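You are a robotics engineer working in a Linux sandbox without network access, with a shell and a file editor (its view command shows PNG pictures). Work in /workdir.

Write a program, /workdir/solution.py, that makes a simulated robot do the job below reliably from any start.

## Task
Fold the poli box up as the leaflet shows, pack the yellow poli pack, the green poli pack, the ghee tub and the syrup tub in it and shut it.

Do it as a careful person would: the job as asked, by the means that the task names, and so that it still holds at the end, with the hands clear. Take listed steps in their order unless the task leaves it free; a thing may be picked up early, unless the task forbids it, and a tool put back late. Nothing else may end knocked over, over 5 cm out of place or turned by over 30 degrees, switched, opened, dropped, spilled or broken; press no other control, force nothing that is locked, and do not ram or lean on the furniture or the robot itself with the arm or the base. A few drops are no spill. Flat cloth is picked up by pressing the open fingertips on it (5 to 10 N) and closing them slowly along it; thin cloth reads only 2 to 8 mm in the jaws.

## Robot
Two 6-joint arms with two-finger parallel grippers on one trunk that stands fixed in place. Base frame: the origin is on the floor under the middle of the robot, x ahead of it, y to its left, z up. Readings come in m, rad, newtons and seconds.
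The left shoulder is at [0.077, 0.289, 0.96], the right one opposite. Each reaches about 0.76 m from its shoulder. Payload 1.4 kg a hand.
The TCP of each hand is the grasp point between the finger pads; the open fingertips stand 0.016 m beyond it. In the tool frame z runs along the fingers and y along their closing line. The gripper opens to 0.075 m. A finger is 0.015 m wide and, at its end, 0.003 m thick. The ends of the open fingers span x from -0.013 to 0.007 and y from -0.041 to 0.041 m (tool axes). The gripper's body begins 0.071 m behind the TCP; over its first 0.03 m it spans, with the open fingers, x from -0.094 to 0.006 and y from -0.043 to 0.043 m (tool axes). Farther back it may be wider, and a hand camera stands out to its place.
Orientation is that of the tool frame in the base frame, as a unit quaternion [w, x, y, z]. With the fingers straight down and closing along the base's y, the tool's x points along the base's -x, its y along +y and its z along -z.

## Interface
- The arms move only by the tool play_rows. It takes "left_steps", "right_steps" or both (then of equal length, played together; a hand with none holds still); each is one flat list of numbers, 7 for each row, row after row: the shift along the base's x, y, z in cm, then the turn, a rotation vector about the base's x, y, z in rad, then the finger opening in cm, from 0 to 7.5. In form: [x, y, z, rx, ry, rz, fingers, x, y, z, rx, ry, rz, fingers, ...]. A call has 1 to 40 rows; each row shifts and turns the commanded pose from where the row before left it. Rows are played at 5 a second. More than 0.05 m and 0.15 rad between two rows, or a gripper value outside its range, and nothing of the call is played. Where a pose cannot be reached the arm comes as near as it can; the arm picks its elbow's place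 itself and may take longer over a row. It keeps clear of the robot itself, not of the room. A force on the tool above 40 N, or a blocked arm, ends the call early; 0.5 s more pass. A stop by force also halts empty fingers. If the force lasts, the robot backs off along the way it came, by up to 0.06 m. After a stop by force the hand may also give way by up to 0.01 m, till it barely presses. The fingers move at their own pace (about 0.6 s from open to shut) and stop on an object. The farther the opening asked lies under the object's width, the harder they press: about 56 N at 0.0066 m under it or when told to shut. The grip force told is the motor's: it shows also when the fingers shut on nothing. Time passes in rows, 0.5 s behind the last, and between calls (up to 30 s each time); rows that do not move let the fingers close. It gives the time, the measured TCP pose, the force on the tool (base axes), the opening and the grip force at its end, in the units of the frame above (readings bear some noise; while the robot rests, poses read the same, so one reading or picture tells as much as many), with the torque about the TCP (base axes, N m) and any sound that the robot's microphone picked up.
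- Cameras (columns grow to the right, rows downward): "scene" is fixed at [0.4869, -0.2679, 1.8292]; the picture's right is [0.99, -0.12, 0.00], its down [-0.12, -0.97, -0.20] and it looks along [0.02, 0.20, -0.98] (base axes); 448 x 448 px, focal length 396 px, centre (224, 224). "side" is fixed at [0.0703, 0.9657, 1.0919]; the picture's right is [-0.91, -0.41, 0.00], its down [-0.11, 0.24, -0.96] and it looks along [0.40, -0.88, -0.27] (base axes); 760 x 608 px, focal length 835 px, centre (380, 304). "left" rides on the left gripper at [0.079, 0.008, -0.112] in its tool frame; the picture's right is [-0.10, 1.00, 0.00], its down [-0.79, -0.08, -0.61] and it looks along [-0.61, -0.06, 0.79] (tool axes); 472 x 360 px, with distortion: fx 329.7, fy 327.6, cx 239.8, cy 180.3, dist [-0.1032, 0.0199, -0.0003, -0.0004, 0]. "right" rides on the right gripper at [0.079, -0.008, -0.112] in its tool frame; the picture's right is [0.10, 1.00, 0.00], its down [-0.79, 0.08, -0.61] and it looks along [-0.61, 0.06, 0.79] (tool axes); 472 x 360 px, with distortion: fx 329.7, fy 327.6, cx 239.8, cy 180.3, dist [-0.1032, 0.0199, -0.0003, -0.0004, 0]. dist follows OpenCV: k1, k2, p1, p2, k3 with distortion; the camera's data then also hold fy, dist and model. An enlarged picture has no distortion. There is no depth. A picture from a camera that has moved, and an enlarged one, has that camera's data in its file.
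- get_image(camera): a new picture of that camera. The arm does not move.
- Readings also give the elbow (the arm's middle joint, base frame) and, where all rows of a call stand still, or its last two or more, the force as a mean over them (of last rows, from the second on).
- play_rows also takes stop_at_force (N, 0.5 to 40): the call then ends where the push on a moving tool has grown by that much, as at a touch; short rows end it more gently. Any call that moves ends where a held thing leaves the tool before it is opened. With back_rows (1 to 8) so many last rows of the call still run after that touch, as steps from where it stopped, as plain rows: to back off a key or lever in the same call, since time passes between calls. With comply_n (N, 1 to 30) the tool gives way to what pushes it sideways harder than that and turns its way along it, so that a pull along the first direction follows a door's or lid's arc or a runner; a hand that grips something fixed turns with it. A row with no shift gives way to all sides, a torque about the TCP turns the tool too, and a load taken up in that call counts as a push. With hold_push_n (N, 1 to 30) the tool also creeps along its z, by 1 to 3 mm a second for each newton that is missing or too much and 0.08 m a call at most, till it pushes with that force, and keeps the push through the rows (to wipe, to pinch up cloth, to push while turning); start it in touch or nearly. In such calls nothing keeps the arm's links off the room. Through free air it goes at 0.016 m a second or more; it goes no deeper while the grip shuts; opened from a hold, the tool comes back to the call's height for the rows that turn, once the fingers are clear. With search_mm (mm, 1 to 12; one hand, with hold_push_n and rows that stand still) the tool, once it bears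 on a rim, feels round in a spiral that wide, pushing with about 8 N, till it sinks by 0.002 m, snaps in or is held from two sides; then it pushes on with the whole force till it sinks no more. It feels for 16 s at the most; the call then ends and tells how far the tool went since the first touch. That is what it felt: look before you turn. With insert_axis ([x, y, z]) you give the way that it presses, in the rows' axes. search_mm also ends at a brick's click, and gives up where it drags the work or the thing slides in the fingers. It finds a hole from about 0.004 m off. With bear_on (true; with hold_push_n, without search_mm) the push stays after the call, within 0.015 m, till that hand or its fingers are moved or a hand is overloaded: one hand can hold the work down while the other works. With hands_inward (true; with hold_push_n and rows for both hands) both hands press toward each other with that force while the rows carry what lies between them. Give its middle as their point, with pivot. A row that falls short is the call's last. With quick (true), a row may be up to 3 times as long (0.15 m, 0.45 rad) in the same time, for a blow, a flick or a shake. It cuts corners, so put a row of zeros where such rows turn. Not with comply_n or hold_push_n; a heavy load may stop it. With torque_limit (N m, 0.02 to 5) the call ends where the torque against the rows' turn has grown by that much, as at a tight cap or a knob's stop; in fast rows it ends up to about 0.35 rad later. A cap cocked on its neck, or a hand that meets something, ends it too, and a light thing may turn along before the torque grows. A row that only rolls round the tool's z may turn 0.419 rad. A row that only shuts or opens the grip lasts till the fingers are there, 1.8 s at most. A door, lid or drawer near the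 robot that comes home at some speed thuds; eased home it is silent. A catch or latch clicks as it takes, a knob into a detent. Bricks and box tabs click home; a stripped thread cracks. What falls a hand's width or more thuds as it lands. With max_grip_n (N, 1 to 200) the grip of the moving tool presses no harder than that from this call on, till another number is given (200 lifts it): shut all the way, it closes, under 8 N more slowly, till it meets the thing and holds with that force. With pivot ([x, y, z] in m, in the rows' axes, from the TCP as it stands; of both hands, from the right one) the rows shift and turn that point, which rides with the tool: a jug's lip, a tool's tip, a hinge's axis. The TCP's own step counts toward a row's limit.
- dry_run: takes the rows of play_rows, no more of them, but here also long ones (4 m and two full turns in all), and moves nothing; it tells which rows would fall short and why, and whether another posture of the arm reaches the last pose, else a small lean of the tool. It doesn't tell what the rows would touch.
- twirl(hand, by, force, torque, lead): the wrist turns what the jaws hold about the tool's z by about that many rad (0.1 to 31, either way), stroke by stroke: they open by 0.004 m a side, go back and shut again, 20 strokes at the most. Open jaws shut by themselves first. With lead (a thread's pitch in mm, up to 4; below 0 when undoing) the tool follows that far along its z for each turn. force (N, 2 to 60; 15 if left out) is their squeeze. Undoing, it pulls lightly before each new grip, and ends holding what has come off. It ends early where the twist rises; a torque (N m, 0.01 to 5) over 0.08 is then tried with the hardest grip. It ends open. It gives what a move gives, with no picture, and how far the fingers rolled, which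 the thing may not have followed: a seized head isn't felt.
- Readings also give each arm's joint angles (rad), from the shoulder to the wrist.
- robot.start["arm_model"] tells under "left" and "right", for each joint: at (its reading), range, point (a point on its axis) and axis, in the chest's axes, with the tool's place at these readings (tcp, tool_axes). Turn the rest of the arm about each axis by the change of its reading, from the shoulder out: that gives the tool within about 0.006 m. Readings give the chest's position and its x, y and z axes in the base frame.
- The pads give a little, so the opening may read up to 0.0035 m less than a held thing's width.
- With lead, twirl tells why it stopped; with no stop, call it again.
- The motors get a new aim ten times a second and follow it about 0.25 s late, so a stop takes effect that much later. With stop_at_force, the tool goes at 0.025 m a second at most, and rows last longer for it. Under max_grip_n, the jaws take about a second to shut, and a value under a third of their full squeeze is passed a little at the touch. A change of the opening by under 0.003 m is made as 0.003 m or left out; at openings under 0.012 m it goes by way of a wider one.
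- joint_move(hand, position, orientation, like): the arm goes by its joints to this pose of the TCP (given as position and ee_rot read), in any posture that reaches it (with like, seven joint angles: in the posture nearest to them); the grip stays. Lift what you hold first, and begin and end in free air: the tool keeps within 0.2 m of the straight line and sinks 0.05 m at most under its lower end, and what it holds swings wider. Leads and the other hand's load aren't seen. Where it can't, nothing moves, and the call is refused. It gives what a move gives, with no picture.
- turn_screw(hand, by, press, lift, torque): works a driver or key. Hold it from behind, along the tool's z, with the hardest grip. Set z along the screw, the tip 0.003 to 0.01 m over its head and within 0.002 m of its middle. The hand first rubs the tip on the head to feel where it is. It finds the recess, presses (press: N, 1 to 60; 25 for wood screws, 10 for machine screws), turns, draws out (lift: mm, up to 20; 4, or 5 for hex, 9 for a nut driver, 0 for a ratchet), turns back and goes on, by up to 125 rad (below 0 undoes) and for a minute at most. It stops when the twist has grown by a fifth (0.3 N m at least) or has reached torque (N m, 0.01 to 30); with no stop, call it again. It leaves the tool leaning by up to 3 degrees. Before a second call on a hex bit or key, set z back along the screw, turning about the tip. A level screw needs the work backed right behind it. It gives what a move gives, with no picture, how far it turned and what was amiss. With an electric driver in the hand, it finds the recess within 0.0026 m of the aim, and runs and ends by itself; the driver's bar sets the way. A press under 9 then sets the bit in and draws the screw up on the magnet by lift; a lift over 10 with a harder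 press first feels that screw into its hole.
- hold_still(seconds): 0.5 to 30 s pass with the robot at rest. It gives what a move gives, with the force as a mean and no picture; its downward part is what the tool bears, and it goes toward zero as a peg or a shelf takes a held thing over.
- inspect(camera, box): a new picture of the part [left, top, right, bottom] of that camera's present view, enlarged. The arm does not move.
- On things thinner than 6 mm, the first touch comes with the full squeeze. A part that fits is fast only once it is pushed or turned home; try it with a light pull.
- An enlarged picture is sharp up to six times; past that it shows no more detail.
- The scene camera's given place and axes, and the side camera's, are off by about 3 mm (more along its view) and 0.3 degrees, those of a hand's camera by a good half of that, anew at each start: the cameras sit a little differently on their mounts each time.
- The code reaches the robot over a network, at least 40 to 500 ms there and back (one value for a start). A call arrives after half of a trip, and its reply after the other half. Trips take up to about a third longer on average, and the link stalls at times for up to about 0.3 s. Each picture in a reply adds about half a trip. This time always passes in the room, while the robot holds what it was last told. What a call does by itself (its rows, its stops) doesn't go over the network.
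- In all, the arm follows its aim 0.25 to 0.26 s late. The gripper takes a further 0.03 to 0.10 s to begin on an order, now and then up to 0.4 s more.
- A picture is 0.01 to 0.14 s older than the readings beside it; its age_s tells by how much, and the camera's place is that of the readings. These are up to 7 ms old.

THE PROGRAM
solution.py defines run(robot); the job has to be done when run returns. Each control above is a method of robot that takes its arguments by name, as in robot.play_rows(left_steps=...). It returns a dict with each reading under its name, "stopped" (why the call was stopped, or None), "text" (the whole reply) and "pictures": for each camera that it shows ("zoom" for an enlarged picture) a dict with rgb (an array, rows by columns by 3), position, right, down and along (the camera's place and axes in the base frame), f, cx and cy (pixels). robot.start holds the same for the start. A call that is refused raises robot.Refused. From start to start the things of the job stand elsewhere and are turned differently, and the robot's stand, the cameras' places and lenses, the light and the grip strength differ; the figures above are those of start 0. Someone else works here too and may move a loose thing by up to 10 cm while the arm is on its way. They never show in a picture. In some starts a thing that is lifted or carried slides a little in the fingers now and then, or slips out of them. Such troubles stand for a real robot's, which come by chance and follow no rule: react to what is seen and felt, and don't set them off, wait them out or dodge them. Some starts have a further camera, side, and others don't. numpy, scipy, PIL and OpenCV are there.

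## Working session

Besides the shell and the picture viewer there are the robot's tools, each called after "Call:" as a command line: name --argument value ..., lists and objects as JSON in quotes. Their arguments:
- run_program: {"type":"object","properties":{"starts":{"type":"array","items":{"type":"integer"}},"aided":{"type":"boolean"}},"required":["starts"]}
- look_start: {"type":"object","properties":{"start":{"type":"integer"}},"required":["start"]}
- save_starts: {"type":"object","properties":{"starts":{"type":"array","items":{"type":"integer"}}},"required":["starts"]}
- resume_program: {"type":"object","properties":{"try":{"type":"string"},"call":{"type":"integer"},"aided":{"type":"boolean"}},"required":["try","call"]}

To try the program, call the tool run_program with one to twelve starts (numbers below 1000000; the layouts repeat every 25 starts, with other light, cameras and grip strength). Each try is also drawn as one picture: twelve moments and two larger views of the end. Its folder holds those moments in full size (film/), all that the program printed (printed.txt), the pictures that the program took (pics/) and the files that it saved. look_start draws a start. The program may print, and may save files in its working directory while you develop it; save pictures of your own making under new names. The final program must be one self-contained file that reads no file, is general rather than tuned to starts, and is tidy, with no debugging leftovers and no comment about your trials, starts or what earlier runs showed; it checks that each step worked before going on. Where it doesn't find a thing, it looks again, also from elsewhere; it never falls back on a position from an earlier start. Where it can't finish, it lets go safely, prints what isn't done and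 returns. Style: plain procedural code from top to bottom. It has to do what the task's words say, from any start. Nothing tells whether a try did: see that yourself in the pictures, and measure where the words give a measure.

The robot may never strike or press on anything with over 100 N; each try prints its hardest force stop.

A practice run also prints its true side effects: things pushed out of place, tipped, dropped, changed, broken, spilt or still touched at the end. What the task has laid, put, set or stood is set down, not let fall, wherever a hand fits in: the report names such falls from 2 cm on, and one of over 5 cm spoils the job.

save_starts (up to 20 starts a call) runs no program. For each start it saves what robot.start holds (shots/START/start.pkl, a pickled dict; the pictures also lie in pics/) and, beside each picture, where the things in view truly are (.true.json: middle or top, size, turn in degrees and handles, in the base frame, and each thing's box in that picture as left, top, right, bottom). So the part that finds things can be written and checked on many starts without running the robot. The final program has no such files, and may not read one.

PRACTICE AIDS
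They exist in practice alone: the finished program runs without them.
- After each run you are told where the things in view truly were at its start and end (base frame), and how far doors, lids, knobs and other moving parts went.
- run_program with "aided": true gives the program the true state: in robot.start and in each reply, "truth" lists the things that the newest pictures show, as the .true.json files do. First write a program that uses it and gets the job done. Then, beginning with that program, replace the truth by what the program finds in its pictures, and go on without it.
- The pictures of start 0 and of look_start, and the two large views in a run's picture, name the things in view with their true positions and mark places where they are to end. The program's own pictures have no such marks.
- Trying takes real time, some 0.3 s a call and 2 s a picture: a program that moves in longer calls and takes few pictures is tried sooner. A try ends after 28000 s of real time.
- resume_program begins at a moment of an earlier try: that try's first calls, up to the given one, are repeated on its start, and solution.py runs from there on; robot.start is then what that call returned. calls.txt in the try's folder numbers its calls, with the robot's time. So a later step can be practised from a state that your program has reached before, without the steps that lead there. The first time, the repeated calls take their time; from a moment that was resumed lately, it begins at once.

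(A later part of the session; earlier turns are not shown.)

```bash
cd /workdir; tmp/P runs/103*/log.txt | sed -n '11,50p' | cut -c1-130
```

```text
 peek draw #462 l lag [0 2 2] -0d F [-8 -5 1] | LF=46 L=65 B=([-1, 1, 1], 0, 0)
 peek #468 l lag [-2 1 -1] -0d F [ 0 -1 -1] r lag [-1 0 2] -0d F [ 2 -8 0] | BW=90 LF=46 L=69 B=([-1, 1, 1], 0, 0)
 peek #471 l lag [ 0 2 -1] -0d F [-4 -3 1] r lag [-1 0 1] +0d F [ 1 -3 0] | BW=90 LF=46 L=70 B=([-1, 1, 1], 0, 0)
 peek #474 l lag [0 2 2] -0d F [-7 -3 0] r lag [-1 -1 2] -0d F [ 2 -8 0] | BW=90 LF=49 L=71 B=([-1, 1, 1], 0, 0)
 peek #477 l lag [0 1 0] -0d F [-1 1 -1] r lag [1 0 1] -0d F [ 3 -14 0] | BW=90 LF=60 L=72 B=([-1, 1, 1], 0, 0)
 peek #480 l lag [-1 1 1] +0d F [-2 1 -2] r lag [0 0 1] -0d F [ 4 -19 1] | BW=90 LF=76 L=72 B=([-1, 1, 1], 0, 0)
 peek #483 l lag [-3 4 -6] +0d F [-4 1 0] r lag [1 0 0] +0d F [ 3 -16 0] | BW=90 LF=101 L=73 B=([-1, 1, 1], -1, 0)
 peek #486 l lag [-8 3 -1] +0d F [-6 2 -1] r lag [ 4 -2 -1] -0d F [ 3 -18 1] | BW=90 LF=112 L=72 B=([-3, 0, 1], -3, 0)
 peek #489 l lag [-9 2 1] -0d F [-5 5 -2] r lag [ 4 -1 1] -0d F [ 4 -24 0] | BW=90 LF=114 L=72 B=([-3, 0, 1], -3, 0)
 peek #492 l lag [-9 2 2] -1d F [-1 5 -3] r lag [ 3 -1 0] -0d F [ 3 -22 1] | BW=90 LF=114 L=76 B=([-3, 0, 1], -3, 0)
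 peek #495 l lag [-8 1 0] -1d F [ 3 6 -3] r lag [ 2 -1 -1] -0d F [ 5 -25 1] | BW=90 LF=114 L=80 B=([-2, -1, 1], -3, 0)
 peek #498 l lag [15 5 2] +1d F [ 1 2 -1] r lag [ 6 -4 0] -1d F [ 1 -11 0] | BW=90 LF=121 L=76 B=([7, -3, 1], 0, 0)
 peek #501 l lag [18 7 3] +1d F [-4 -3 0] r lag [ 2 -2 1] -0d F [ 2 -9 0] | BW=89 LF=112 L=75 B=([7, -3, 1], 0, 0)
 peek #504 l lag [ 9 12 1] +2d F [-9 -7 1] r lag [-1 0 -1] +0d F [ 3 -10 0] | BW=90 LF=105 L=74 B=([1, -9, 1], 0, 0)
 peek #507 l lag [ 8 11 3] +1d F [-7 -6 -3] r lag [-1 2 -2] +0d F [ 4 -13 1] | BW=90 LF=93 L=77 B=([1, -10, 1], 0, 0)
 peek #510 l lag [ 8 13 11] +2d F [ -3 -4 -10] r lag [-2 5 -5] +1d F [ 5 -20 2] | BW=88 LF=90 L=79 B=([1, -10, 1], 0, 0)
 peek #513 l lag [ 8 15 19] +3d F [ -5 -4 -15] r lag [-2 2 -1] +0d F [ 5 -18 1] | BW=86 LF=88 L=82 B=([1, -10, 1], 0, 0)
 peek #517 l lag [-1 4 -4] +0d F [ 0 -2 0] r lag [-2 3 -3] +0d F [ 6 -22 1] | BW=86 LF=68 L=72 B=([1, -10, 1], 0, 0)
 peek #520 l lag [-2 3 1] -0d F [ 0 -1 -1] r lag [-1 -1 1] -0d F [ 5 -18 1] | BW=85 LF=68 L=74 B=([1, -10, 1], 0, 0)
 peek #523 l lag [0 2 2] -0d F [-8 -4 0] r lag [-2 -3 0] -1d F [ 6 -20 1] | BW=85 LF=68 L=74 B=([1, -10, 1], 0, 0)
 peek #526 l lag [-1 3 1] -0d F [-4 -2 -1] r lag [ 0 -9 3] -2d F [ 5 -19 1] | BW=85 LF=83 L=75 B=([1, -10, 1], 0, 0)
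 peek #529 l lag [-1 5 -1] +0d F [-4 -1 -1] r lag [ 0 -9 4] -3d F [ 5 -21 1] | BW=86 LF=101 L=76 B=([1, -10, 1], 0, 0)
 peek #532 l lag [-2 2 -5] +0d F [-4 1 -1] r lag [ 0 -9 4] -3d F [ 7 -30 1] | BW=86 LF=113 L=78 B=([1, -10, 1], 0, 0)
 peek #535 l lag [-7 -2 -2] -1d F [-3 4 -2] r lag [ 1 -5 3] -2d F [ 6 -28 1] | BW=86 LF=112 L=77 B=([-1, -7, 1], -2, 0)
 peek #538 l lag [-8 -3 0] -1d F [-2 7 -2] r lag [ 2 -4 3] -1d F [ 4 -23 0] | BW=86 LF=114 L=77 B=([-1, -7, 1], -2, 0)
 peek #541 l lag [-8 -3 2] -1d F [ 3 9 -3] r lag [ 3 -5 5] -1d F [ 5 -28 0] | BW=86 LF=114 L=80 B=([-1, -6, 1], -2, 0)
 peek #544 l lag [-8 -2 1] -1d F [-2 5 -2] r lag [ 2 -5 3] -2d F [ 7 -33 1] | BW=87 LF=114 L=84 B=([-1, -6, 1], -3, 0)
 peek #547 l lag [15 5 4] +0d F [-4 0 0] r lag [ 5 -4 4] -1d F [ 4 -23 0] | BW=86 LF=121 L=80 B=([8, -5, 1], 0, 0)
 peek #550 l lag [16 5 2] +1d F [-1 -1 -1] r lag [-1 0 3] -0d F [ 4 -14 0] | BW=86 LF=106 L=79 B=([8, -4, 1], 0, 0)
 peek #553 l lag [11 14 0] +3d F [-8 -6 1] r lag [0 0 3] -0d F [ 4 -14 0] | BW=86 LF=96 L=79 B=([8, -4, 1], 0, 0)
 peek #556 l lag [10 13 3] +3d F [-5 -4 -4] r lag [0 2 0] -0d F [ 6 -22 1] | BW=88 LF=87 L=79 B=([7, -5, 1], 0, 0)
 peek #559 l lag [10 16 11] +4d F [ 5 1 -12] r lag [ 0 3 -1] +0d F [ 6 -25 1] | BW=86 LF=85 L=81 B=([7, -5, 1], 0, 0)
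 peek #562 l lag [10 18 20] +3d F [ -2 -3 -16] r lag [-1 1 0] -1d F [ 7 -27 1] | BW=86 LF=85 L=81 B=([7, -5, 1], 0, 0)
 peek #566 l lag [-1 4 -3] +0d F [ 2 -1 0] r lag [-1 3 -1] +0d F [ 6 -22 1] | BW=85 LF=69 L=73 B=([7, -5, 1], 0, 0)
 peek #569 l lag [-2 2 0] -0d F [ 2 -1 -1] r lag [-1 2 -1] -0d F [ 6 -23 1] | BW=85 LF=69 L=74 B=([7, -5, 1], 0, 0)
 peek #572 l lag [-1 3 2] +0d F [-5 -3 0] r lag [ 0 -2 1] -1d F [ 5 -21 1] | BW=85 LF=69 L=73 B=([7, -5, 1], 0, 0)
 peek #575 l lag [-1 2 1] -0d F [-3 -1 -1] r lag [ 0 -5 2] -2d F [ 6 -25 1] | BW=85 LF=80 L=75 B=([7, -5, 1], 0, 0)
 peek #578 l lag [-1 6 -3] +1d F [ 0 1 -1] r lag [ 1 -5 2] -2d F [ 6 -25 1] | BW=85 LF=97 L=76 B=([7, -5, 1], 0, 0)
 peek #581 l lag [-2 5 -6] +1d F [-3 0 0] r lag [ 0 -5 3] -2d F [ 7 -29 1] | BW=86 LF=114 L=76 B=([7, -5, 1], 0, 0)
 peek #584 l lag [-4 0 -1] -0d F [-4 4 -1] r lag [ 2 -4 2] -1d F [ 5 -24 1] | BW=86 LF=116 L=76 B=([7, -5, 1], -1, 0)
```

```bash
cd /workdir; ls; wc -l dev/*.py
```

```text
__pycache__
dev
pics
runs
shots
solution.py
start0
tmp
   150 dev/10_geom.py
   225 dev/20_arm.py
   239 dev/25_plan.py
   135 dev/30_see.py
   150 dev/40_cal.py
   232 dev/42_room.py
   307 dev/44_track.py
   275 dev/45_slide.py
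   121 dev/50_fold.py
    94 dev/52_pry.py
   171 dev/55_fold2.py
    95 dev/57_lid.py
   148 dev/60_pack.py
   136 dev/65_shut.py
    53 dev/70_run.py
   113 dev/90_dbg.py
    41 dev/base0.py
    20 dev/kin.py
     2 dev/outline.py
  2707 total
```

```bash
cd /workdir; cat dev/65_shut.py; cat tmp/x3.py
```

```text
# ---------------------------------------------------------------- shutting

def shut_stroke(x, flip, lean, side):
    """The open fingers straddle the lid's end: the rear one draws the lid down, the front one tucks the flap in."""
    rest = S["angles"]["back wall"] + S["angles"]["lid"]

    def pose(total, length, pitch, down, tuck=0.0, off=0.0):
        point, normal = on_lid(x, length, lid_state(total))
        axes = turn(EX, pitch) @ turn(EY, side) @ facing(EY, flip)
        tip = point - normal * (off + 1.5)
        held, front = tool(tip, axes, 75, (0, flip * 39, TIP), normal * down), tip - 78 * flip * axes[:, 1]
        return (*held[:3], held[3] + exerting(held, front, tuck * unit(on_lid(x, 0, lid_state(total))[0] - front))[3])

    draw, low = [], np.clip(rest, 161, 166)
    for total in np.linspace(rest, max(rest, low - 4), 8):
        pitch = np.interp(total, (60, 157), (lean, -3))
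        overhang = np.radians(max(0.0, pitch + 90 - total))
        draw.append(pose(total, np.interp(total, (110, 157), (183 - 30 * np.cos(overhang), 150)), pitch, 0.5, 0, 30 * np.sin(overhang)))
    spare = on_panel("lid flap", (0, 367.5, 0))[1] - to_box(draw[0][0] + draw[0][1][:, 2] * TIP * MM)[1] + 37.5
    tuck = [(low - 2, 146, -5, 1), (low, 132, -5, 1, 0.5), (low, 130, 0, 1, 1), (low, 126, 4, 1, 2), (low, 121, 6, 1.5, 3.5),
            (low, 113, 6, 2, 5), (low, 105, 4, 2.5, 7), (low, 103, 4, 2.5, 9), (166, 103, 9, 2.5, 9), (171, 104, 13, 2.5, 8),
            (171, 106, 17, 0, 3, 5), (170, 114, 16, 0, 0, 5), (170, 128, 10, 0, 0, 4), (172, 132, 2, 2), (176, 132, 0, 6), (180, 132, 0, 8)]
    return [displaced(draw[0], box_axes()[:, 1] * spare / 2 * MM)] + draw, [pose(*step) for step in tuck]


def backing_options():
    options = []
    for x in (-30, -15, 0, 15, 30):
        for lean in (0, 8, 16):
            for side in (-25, 0, 25):
                for roll in (-30, 0, 30, 150, 180, 210):
                    axes = turn(EX, -lean) @ turn(EY, side) @ turn(EZ, roll) @ DOWN
                    pose = tool((x, 103, 38), axes, 0, force=-EY * 10)
                    options += [(max(0, lean - 8) + abs(side) / 8 + (roll % 180 > 0), hand, [pose], (0, 1, 3)) for hand in HANDS]
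    return options


def shut_job():
    works = []
    for x in (-30, 0, 30):
        for flip in (-1, 1):
            for lean in (-12, 0, 15):
                for side in (-20, 0, 20):
                    draw, tuck = strokes = shut_stroke(x, flip, lean, side)
                    keys = [draw[0], draw[3], draw[5], tuck[1], tuck[7], tuck[9], tuck[-1]]
                    works += [(max(lean, 0) / 3 + abs(side) / 2 + abs(x) / 15, hand, keys, strokes) for hand in HANDS]
    rest = S["angles"]["back wall"] + S["angles"]["lid"]
    return works, [], backing_options, [], *[lid_state(a) for a in np.linspace(rest, 180, 5)]


def righting(hand, pose, free):
    """The added load that would bring a hand to a pose, in all ways but along one direction."""
    (p, R), J = true_pose(hand), jacobian(hand, joints(hand))
    ways = np.linalg.svd([[*free, 0, 0, 0]])[2][1:]
    give = J.T / STIFFNESS @ J + np.diag([4e-4] * 3 + [0.01] * 3)
    return ways.T @ np.linalg.solve(ways @ give @ ways.T, ways @ np.r_[pose[0] - p, rotvec(pose[1] @ R.T)])


def tuck_flap(hand, tuck, backing, last_try):
    """Go through the tuck step by step, and each time make up for what the hand is off. Tells whether the lid has gone down."""
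    more, back, slope = NO_LOAD, box_axes()[:, 1], box_axes() @ turn(EX, -15) @ EY
    for k, pose in enumerate(tuck):
        path = line(S["aim"][hand], (*pose[:3], pose[3] + more), 5)
        play({hand: path, other(hand): line(S["aim"][other(hand)], loaded(backing, -pose[3][:3] * [1, 1, 0]), rows=len(path))})
        ahead = (true_pose(hand)[0] - pose[0] - true_pose(other(hand))[0] + backing[0]) @ back
        if k < 8 and not last_try and not -0.016 < ahead < 0.03:
            return False
        more = more + 0.7 * righting(hand, pose, slope) if k < len(tuck) - 3 else more / 2
        more /= max(1, np.linalg.norm(more[:3]) / 8)
    return (true_pose(hand)[0] - tuck[-1][0])[2] < 0.01


def shut_lid(hand, strokes, hold):
    draw, tuck = strokes
    backing, rest = (*hold[2][0][:3], NO_LOAD), dict(S["angles"])
    behind = displaced(backing, box_axes()[:, 1] * 0.02)
    travel(hand, draw[0], 200, "box")
    move(hand, *draw[1:], step=10)
    S["angles"].update(lid_state(160))
    travel(other(hand), behind, 110)
    S["angles"] = rest
    move(other(hand), backing, step=5)
    for tries in range(4):
        if tuck_flap(hand, tuck, backing, tries == 3):
            break
        move(other(hand), backing)
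        shift = box_axes()[:, 1] * ((true_pose(other(hand))[0] - backing[0]) @ box_axes()[:, 1])
        backing, *tuck = (displaced(pose, shift) for pose in (backing, *tuck))
    move(hand, (*tuck[-1][:3], NO_LOAD), raised(tuck[-1], 110), step=6)
    move(other(hand), backing, behind, step=5)


def flush_job():
    """One fingertip presses the lid down till the other one comes to rest on the front wall."""
    works = []
    for flip in (-1, 1):
        for lean in (-35, -18, 0, 18, 35):
            axes = turn(EY, lean) @ facing(EY, flip)
            poses = [tool((0, -78, z + abs(lean) / 12), axes, 28, force=-EZ * force) for z, force in ((100, 0), (52, 2), (51, 14))]
            works += [(abs(lean) / 3, hand, poses, poses) for hand in HANDS]
    return works, []


def shut_box():
    for _ in range(6):
        ajar = 180 - S["angles"]["back wall"] - S["angles"]["lid"]
        if ajar < 3:
            return
        attempt(*((flush_job, press_down) if ajar < 8 else (shut_job, shut_lid)), {"back wall": 88.0, "lid": 93.0, "lid flap": 87.0}, 44)
    raise Trouble("the lid does not stay shut")


def tray_home():
    """Put the tray back where it stood; if the box is in the way, slide that off first."""
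    def off(poses):
        return np.linalg.norm((poses - S["home"]) * WAY, axis=-1)

    for _ in range(4):
        if off(S["tray"]) < 0.018:
            return
        try:
            trays, _, route = ways("tray")
            if off(trays).min() > 0.025:
                boxes, lengths, route = ways("box")
                lane = distances(fill([footprint(S["tray"] + (S["home"] - S["tray"]) * s, TRAY) for s in np.linspace(0, 1, 9)]))
                room = np.minimum(lane[cells(placed(shape_of("box"), boxes))].min(1), 25)
                slide("box", best_route(boxes, room - 30 * lengths, route))
            else:
                slide("tray", route(S["home"]))
        except Setback as reason:
            recover(reason)
            look_at("box")
    if off(S["tray"]) > 0.04:
        raise Trouble("the tray is not back in its place")
@wrap('play')
def _(f, paths, *a, **k):
    f(paths, *a, **k)
    if len(paths) == 2: peek('', *paths)
@wrap('move')
def _(f, hand, *a, **k):
    if len(a) == 8:
        peek('start', hand)
        for i in range(0, 8, 2): f(hand, *a[i:i + 2], **k); peek('draw', hand)
    else: f(hand, *a, **k)
def run(robot):
    sys.stdout = open('log.txt', 'w', buffering=1)
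    load(robot, PATH)
    try: attempt(shut_job, shut_lid, {"back wall": 88.0, "lid": 93.0, "lid flap": 87.0}, 44)
    except Exception: traceback.print_exc(file=sys.stdout)
```

```bash
cd /workdir; cat dev/10_geom.py dev/20_arm.py
```

```text
import re

import cv2
import numpy as np
from scipy import ndimage, sparse
from scipy.sparse.csgraph import dijkstra
from scipy.spatial.transform import Rotation

MM = 0.001
HANDS = ("left", "right")
EX, EY, EZ = np.eye(3)
TABLE = 0.74
DOWN = np.diag([-1.0, 1.0, -1.0])
S = {}  # all that is known of the robot and the room


class Trouble(Exception):
    """The job cannot go on."""


class Setback(Exception):
    """A step has gone wrong, and may be tried again."""


# ---------------------------------------------------------------- geometry

def unit(v):
    return np.asarray(v, float) / np.linalg.norm(v)


def rot(v):
    return cv2.Rodrigues(np.asarray(v, float))[0]


def turn(axis, degrees):
    return rot(np.asarray(axis, float) * (degrees * np.pi / 180))


def cross(a, b):
    return a[..., [1, 2, 0]] * b[..., [2, 0, 1]] - a[..., [2, 0, 1]] * b[..., [1, 2, 0]]


def rotvec(R):
    return Rotation.from_matrix(R).as_rotvec()


def from_quat(q):
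    return Rotation.from_quat([q[1], q[2], q[3], q[0]]).as_matrix()


# ---------------------------------------------------------------- the blank
# Box frame: X across, Y from the front wall to the lid, Z up from the table; lengths in mm.

CARD = 3.0


def mirrored(points):
    return [(-x, y) for x, y in points[::-1]]


def both_halves(points):
    return points + mirrored(points)


SIDE = [(91.5, -94), (139.6, -94), (139.6, 94), (91.5, 94)]
FRONT_EAR = [(94.8, -93.3), (94.8, -153), (127.5, -153), (137.7, -133), (137.7, -93.3)]
BACK_EAR = [(137.7, 93.3), (137.7, 128.5), (127.5, 148.3), (94.8, 148.3), (94.8, 93.3)]
WING = [(87, 151), (95, 153), (103, 158.5), (111, 167), (119, 179.5), (127, 195), (127, 305.4), (87, 321)]
# name: parent, point on the crease, axis of folding, outline (anticlockwise)
PANELS = {
    "base": (None, (0, 96.5), -EX, both_halves([(91.5, -96.5), (91.5, 96.5)])),
    "left side": ("base", (-91.5, 0), EY, mirrored(SIDE)),
    "right side": ("base", (91.5, 0), -EY, SIDE),
    "left front ear": ("left side", (0, -93.3), -EX, mirrored(FRONT_EAR)),
    "right front ear": ("right side", (0, -93.3), -EX, FRONT_EAR),
    "left back ear": ("left side", (0, 93.3), EX, mirrored(BACK_EAR)),
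    "right back ear": ("right side", (0, 93.3), EX, BACK_EAR),
    "front wall": ("base", (0, -96.5), -EX, both_halves([(92.9, -144.5), (92.9, -96.5)])),
    "wall top": ("front wall", (0, -144.5), -EX, both_halves([(88.6, -151.5), (89, -144.5)])),
    "inner wall": ("wall top", (0, -151.5), -EX, both_halves(
        [(32.5, -198), (34, -201), (66, -201), (67.5, -198), (85.8, -198), (88.6, -151.5)])),
    "back wall": ("base", (0, 96.5), EX, both_halves([(91.5, 96.5), (91.5, 144.6)])),
    "lid": ("back wall", (0, 144.6), EX, both_halves([(87, 144.6), (87, 327.6)])),
    "left lid wing": ("lid", (-87, 0), EY, mirrored(WING)),
    "right lid wing": ("lid", (87, 0), -EY, WING),
    "lid flap": ("lid", (0, 327.6), EX, both_halves([(82, 327.6), (70.6, 367.5)])),
}
SIDES, WINGS = ("left side", "right side"), ("left lid wing", "right lid wing")
EARS = [name for name in PANELS if name.endswith("ear")]
FRONT, BACK = ("front wall", "wall top", "inner wall"), ("back wall", "lid")
SLOTS = [[(x - 18.5, -92.7), (x - 18.5, -88), (x + 18.5, -88), (x + 18.5, -92.7)] for x in (-50.5, 50.5)]


def panel_frames(angles):
    """For each panel (R, t), which takes its points from the flat blank to the folded box."""
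    frames = {}
    for name, (parent, point, axis, _) in PANELS.items():
        R, t = frames.get(parent, (np.eye(3), np.zeros(3)))
        M, p = turn(axis, angles[name]), np.array([*point, CARD / 2])
        p[1] *= -1 if name == "base" and angles[name] < 0 else 1  # the base tips over its back crease or its front one
        frames[name] = (R @ M, R @ (p - M @ p) + t)
    return frames


def to_world(points, box=None):
    x, y, z, yaw = S["box"] if box is None else box
    return np.asarray(points, float) * MM @ rot(EZ * yaw).T + [x, y, z]


def to_box(points):
    return (np.asarray(points, float) - S["box"][:3]) @ box_axes() / MM


def box_axes():
    return rot(EZ * S["box"][3])


def along_outline(outline, step):
    """Points along a polygon and the outward normals there."""
    points, normals = [], []
    outline = np.array(outline, float)
    for a, b in zip(outline, np.roll(outline, -1, 0)):
        length = np.linalg.norm(b - a)
        if length > 6:
            n = max(1, int(length / step))
            points += [a + (b - a) * (k + 0.5) / n for k in range(n)]
            normals += [np.array([b[1] - a[1], a[0] - b[0]]) / length] * n
    return np.array(points), np.array(normals)


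def within(outline, points):
    shape = np.array(outline, np.float32)
    return np.array([cv2.pointPolygonTest(shape, (float(x), float(y)), False) >= 0 for x, y in points])


def flat_edges():
    """Points and normals along the cut edges of the flat blank."""
    points, normals = [], []
    for _, _, _, outline in PANELS.values():
        p, n = along_outline(outline, 4)
        free = ~np.any([within(panel[3], p + n) for panel in PANELS.values()], 0)
        points.append(p[free])
        normals.append(n[free])
    for slot in SLOTS:
        p, n = along_outline(slot, 2)
        points.append(p)
        normals.append(n)
    points, normals = np.vstack(points), np.vstack(normals)
    return np.c_[points, np.full(len(points), CARD)], np.c_[normals, np.zeros(len(points))]


# ---------------------------------------------------------------- the arms
# A pose is (place of the TCP, tool axes, opening in mm, force and moment that the tool exerts), all as they truly are.

JOINTS = [0, 1, 3, 4, 5, 6]
TIP = 16.0  # mm from the TCP to the fingertips
UPPER_ARM, FOREARM, WRIST_LENGTH, ELBOW_OFFSET = 0.264, 0.2523, 0.074, 0.24
WRIST = np.array([-0.044, 0.0, -0.1663])  # where the last two axes meet, in the tool frame
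LINK_WEIGHTS = np.array([0.0, 13.7, 9.8, 4.4, 3.9, 6.9])
STIFFNESS = np.array([80.0, 80.0, 80.0, 10.0, 10.0, 10.0])
FRICTION = np.radians(0.22)  # how far a joint trails its command
LOAD_FLEX = np.radians([0, 0.01, 0.1, 0.6, 0.6, 0])  # how far a link gives beyond its motor, per N m
MOST_GIVE = 0.1  # with its command much farther off than this, an arm counts as blocked
NO_LOAD = np.zeros(6)
# An arm's errors: joint offsets, joint flex per N m, shift and turn of the camera on the hand, tilt and shift of the foot.
AS_READ = np.zeros(23)
ARM_GUESS = np.r_[np.radians([0, -0.15, 0.2, 0, 0, 0, 0, 0.05, 0.03, 0.62, 0.9, 0]), 0, 0, 0.001, 0, 0, 0, 0, -0.012, 0, 0, 0.001]
ARM_DOUBT = np.r_[np.radians([0.45, 0.25, 0.35, 2, 1.5, 2, 1e-3, 0.02, 0.08, 0.12, 0.2, 1e-3]),
                  0.001, 0.0013, 0.0025, 0.002, 0.002, 0.002, 0.004, 0.004, 0.007, 0.003, 0.002]


def mount(hand, cal):
    """The place and axes of an arm's foot, and the sense in which its upright joints turn."""
    cal = S["cal"][hand] if cal is None else cal
    return S["feet"][hand][0] + cal[20:], rot([cal[18], cal[19], 0]), S["feet"][hand][1]


def forward(hand, q, cal=None):
    """The tool's place and axes, and the joints' points and axes, at one or many sets of joint angles."""
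    foot, M, side = mount(hand, cal)
    ahead, left, up = M.T
    yaw, lean, bend, pitch, sway, roll = np.moveaxis(q, -1, 0)[..., None]
    h, a = np.cos(yaw) * ahead + np.sin(side * yaw) * left, np.cos(yaw) * left - np.sin(side * yaw) * ahead
    pitch = lean + bend + pitch
    upper, fore, d = (np.sin(t) * h + np.cos(t) * up for t in (lean, lean + bend - ELBOW_OFFSET, pitch))
    n = np.sin(pitch) * up - np.cos(pitch) * h
    z = np.sin(sway) * d + side * np.cos(sway) * a
    y = np.sin(sway) * a - side * np.cos(sway) * d
    c, s = np.cos(roll), np.sin(side * roll)
    R = np.stack([s * y - c * n, c * y + s * n, z], -1)
    points = foot + np.cumsum(np.stack([0 * h, 0.02 * h, UPPER_ARM * upper, FOREARM * fore, WRIST_LENGTH * d, 0 * h], -2), -2)
    return points[..., 5, :] - R @ WRIST, R, points, np.stack([side * up + 0 * h, a, a, a, -side * n, side * z], -2)


def inverse(hand, p, R, cal=None):
    """Joint angles for one or many tool poses, and the room (rad) left to the joints' ends."""
    foot, M, side = mount(hand, cal)
    wrist, R = (p + R @ WRIST - foot) @ M, M.T @ R
    z, h = R[..., 2], wrist * [1, 1, 0]
    h /= np.linalg.norm(h, axis=-1, keepdims=True)
    a = cross(EZ, h)
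    pitch = np.arctan2((z * h).sum(-1), z[..., 2]) % (2 * np.pi)
    d = np.sin(pitch)[..., None] * h + np.cos(pitch)[..., None] * EZ
    v = wrist - WRIST_LENGTH * d - 0.02 * h
    span = np.linalg.norm(v, axis=-1)
    lean = np.arctan2((v * h).sum(-1), v[..., 2]) - np.arccos(
        np.clip((span ** 2 + UPPER_ARM ** 2 - FOREARM ** 2) / (2 * span * UPPER_ARM), -1, 1))
    bend = np.arccos(np.clip((span ** 2 - UPPER_ARM ** 2 - FOREARM ** 2) / (2 * UPPER_ARM * FOREARM), -1, 1))
    n = cross(d, a)
    roll = np.arctan2((R[..., 1] * n).sum(-1), -(R[..., 0] * n).sum(-1))
    q = np.stack([side * np.arctan2(h[..., 1], h[..., 0]), lean, bend + ELBOW_OFFSET, pitch - lean - bend - ELBOW_OFFSET,
                  np.pi / 2 - side * np.arcsin(np.clip((z * a).sum(-1), -1, 1)), side * roll], -1)
    return q, np.minimum(joint_room(hand, q - (S["cal"][hand] if cal is None else cal)[:6]), (UPPER_ARM + FOREARM - span) * 8)


def joint_room(hand, q):
    return np.minimum(q - S["ranges"][hand][:, 0], S["ranges"][hand][:, 1] - q).min(-1)


def jacobian(hand, q):
    p, _, points, axes = forward(hand, q)
    return np.concatenate([cross(axes, p[..., None, :] - points), axes], -1)


def joint_errors(hand, q, load=NO_LOAD, cal=None):
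    """By how much the joints truly stand beyond their readings."""
    cal = S["cal"][hand] if cal is None else cal
    p, R, points, axes = forward(hand, q, cal)
    centres = np.vstack([(points[:4] + points[1:5]) / 2, points[5] + np.outer([0.035, 0.065], R[:, 2])])
    moments = np.cumsum((centres * LINK_WEIGHTS[:, None])[::-1], 0)[::-1]
    weights = np.cumsum(LINK_WEIGHTS[::-1])[::-1]
    torques = (np.cross(moments - points * weights[:, None], -EZ) * axes).sum(1)
    return cal[:6] + cal[6:12] * torques - LOAD_FLEX * (np.c_[np.cross(axes, p - points), axes] @ load)


def joints(hand):
    return np.array(S["reply"][hand + "_joint angles"])[JOINTS]


def read_pose(hand):
    return np.array(S["reply"][hand + "_position"]), from_quat(S["reply"][hand + "_ee_rot"])


def gap(hand):
    return S["reply"][hand + "_finger_gap"] / MM


def felt(hand):
    """The force and moment that the tool exerts, from how far the joints stay behind their commands."""
    q = joints(hand)
    J = jacobian(hand, q)
    torques = STIFFNESS * (inverse(hand, *S["sent"][hand], AS_READ)[0] - q - S["lead"][hand])
    scale = np.diag([1, 1, 1, 0.05, 0.05, 0.05]) * 20
    A = J @ scale / (STIFFNESS * FRICTION)[:, None]
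    return scale @ np.linalg.solve(A.T @ A + np.eye(6), A.T @ (torques / (STIFFNESS * FRICTION)))


def true_pose(hand):
    q = joints(hand)
    return forward(hand, q + joint_errors(hand, q, felt(hand)))[:2]


def rebase(hand):
    """Take up the robot's own view that the hand is commanded to where it stands."""
    S["sent"][hand], S["lead"][hand] = read_pose(hand), np.zeros(6)
    S["aim"][hand] = (*true_pose(hand), S["aim"].get(hand, (0, 0, 75.0))[2], NO_LOAD)
    S["unsure"].add(hand)


def begin(robot):
    start = robot.start
    S.update(robot=robot, reply=start, feet={}, ranges={}, cal={"scene": np.zeros(6)}, aim={}, sent={}, lead={}, unsure=set(),
             clicks=0, alarms=0, room={}, paper={}, sights=[], angles=dict.fromkeys(PANELS, 0.0), goods={}, packed=[], quarters=(0, 1, 3))
    for hand in HANDS:
        model = start["arm_model"][hand]
        S["feet"][hand] = np.add(start["chest position"], [*model["point"][0][:2], 0]), model["axis"][0][2]
        S["ranges"][hand] = np.array(model["range"])[JOINTS]
        S["cal"][hand] = ARM_GUESS.copy()
        rebase(hand)


def between(a, b, s):
    """The pose at the fraction s of the way from a to b."""
    return a[0] + (b[0] - a[0]) * s, rot(rotvec(b[1] @ a[1].T) * s) @ a[1], a[2] + (b[2] - a[2]) * s, a[3] + (b[3] - a[3]) * s


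def line(a, b, step=35.0, rows=1):
    """Rows from pose a to pose b, at most step mm apart."""
    angle = np.linalg.norm(rotvec(b[1] @ a[1].T))
    n = int(np.ceil(max(rows, np.linalg.norm(b[0] - a[0]) / (step * MM), angle / min(0.12, step * 0.012),
                        np.linalg.norm(b[3][:3] - a[3][:3]) / 1.5)))
    return [between(a, b, (k + 1) / n) for k in range(n)]


def rows_for(hand, poses):
    """The rows that take a hand through poses, allowing for its errors, its softness and its friction."""
    (p0, R0), rows = S["sent"][hand], []
    q = inverse(hand, *S["aim"][hand][:2])[0]
    for p, R, opening, load in poses:
        before, q = q, inverse(hand, p, R)[0]
        S["lead"][hand] = np.clip(S["lead"][hand] + 2 * (q - before), -FRICTION, FRICTION)
        give = jacobian(hand, q) @ load / STIFFNESS
        share = min(1.0, MOST_GIVE / (np.linalg.norm(forward(hand, q + give)[0] - p) + 1e-9))
        command = q - joint_errors(hand, q, load * share) + give * share + S["lead"][hand]
        p, R = forward(hand, np.clip(command, S["ranges"][hand][:, 0] + [0, 0, 0.3, 0, 0, 0], S["ranges"][hand][:, 1]), AS_READ)[:2]
        shift, spin = p - p0, rotvec(R @ R0.T)
        shift *= min(1.0, 0.049 / (np.linalg.norm(shift) + 1e-9))
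        spin *= min(1.0, 0.148 / (np.linalg.norm(spin) + 1e-9))
        rows += [*(shift * 100), *spin, np.clip(opening / 10, 0, 7.5)]
        p0, R0 = p0 + shift, rot(spin) @ R0
    S["sent"][hand], S["aim"][hand] = (p0, R0), poses[-1]
    return [float(v) for v in rows]


def play(paths, carrying=False, **options):
    """Move the hands through poses, one a row. A move that is cut short is a setback."""
    count, first = max(len(path) for path in paths.values()), 0
    while first < count:
        rows = range(first, min(first + 40, count))
        steps = {hand + "_steps": rows_for(hand, [path[min(k, len(path) - 1)] for k in rows]) for hand, path in paths.items()}
        reply = S["reply"] = S["robot"].play_rows(**steps, **options)
        S["clicks"] += sum(line.count("click") for line in reply["text"].splitlines() if line.startswith("heard"))
        first += len(rows)
        if reply["stopped"] or "hand out of reach" in reply["text"]:
            for hand in paths:
                rebase(hand)
            row = re.search(r"stopped in row (\d+).*left the tool", reply["text"])
            short = np.array(re.findall(r"short by ([\d.]+) m and ([\d.]+) rad", reply["text"]), float)
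            if row and not carrying:
                first = rows[0] + int(row[1])
            elif reply["stopped"] or not len(short) or (short > [0.005, 0.07]).any():
                raise Setback(reply["stopped"] or "a pose was out of reach")


def move(hand, *poses, step=35.0, rows=1, **options):
    path, last = [], S["aim"][hand]
    for pose in poses:
        path += line(last, pose, step, rows)
        last = pose
    play({hand: path}, **options)


def tool(point, axes, opening, at=(0, 0, TIP), force=(0, 0, 0), moment=(0, 0, 0)):
    """The pose that has the tool's point `at` (mm) at `point` and exerts a force there; all else in the box frame."""
    B, arm = box_axes(), axes @ np.asarray(at, float)
    load = np.r_[B @ force, B @ (cross(arm * MM, np.asarray(force)) + moment)]
    return to_world(np.asarray(point, float) - arm), B @ axes, float(opening), load


def heading(hand, p):
    v = p - S["feet"][hand][0]
    return np.degrees(np.arctan2(v[1], v[0]))


def pose_at(hand, q, opening):
    return (*forward(hand, q)[:2], opening, NO_LOAD)


def swing(hand, q0, q1, opening):
    """Rows that turn the joints evenly from q0 to q1."""
    way = np.linalg.norm(forward(hand, q0)[0] - forward(hand, q1)[0])
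    n = int(np.ceil(max(way / 0.03, np.abs(q1 - q0).sum() / 0.16, np.abs(q1 - q0).max() / 0.1, 1)))
    return [pose_at(hand, q0 + (q1 - q0) * (k + 1) / n, opening) for k in range(n)]


def displaced(pose, by):
    return (pose[0] + by, *pose[1:])


def shut(pose):
    return (*pose[:2], 0.0, NO_LOAD)


def raised(pose, height):
    return pose[0] + EZ * max(0.0, TABLE + height * MM - pose[0][2]), pose[1], pose[2], NO_LOAD
```

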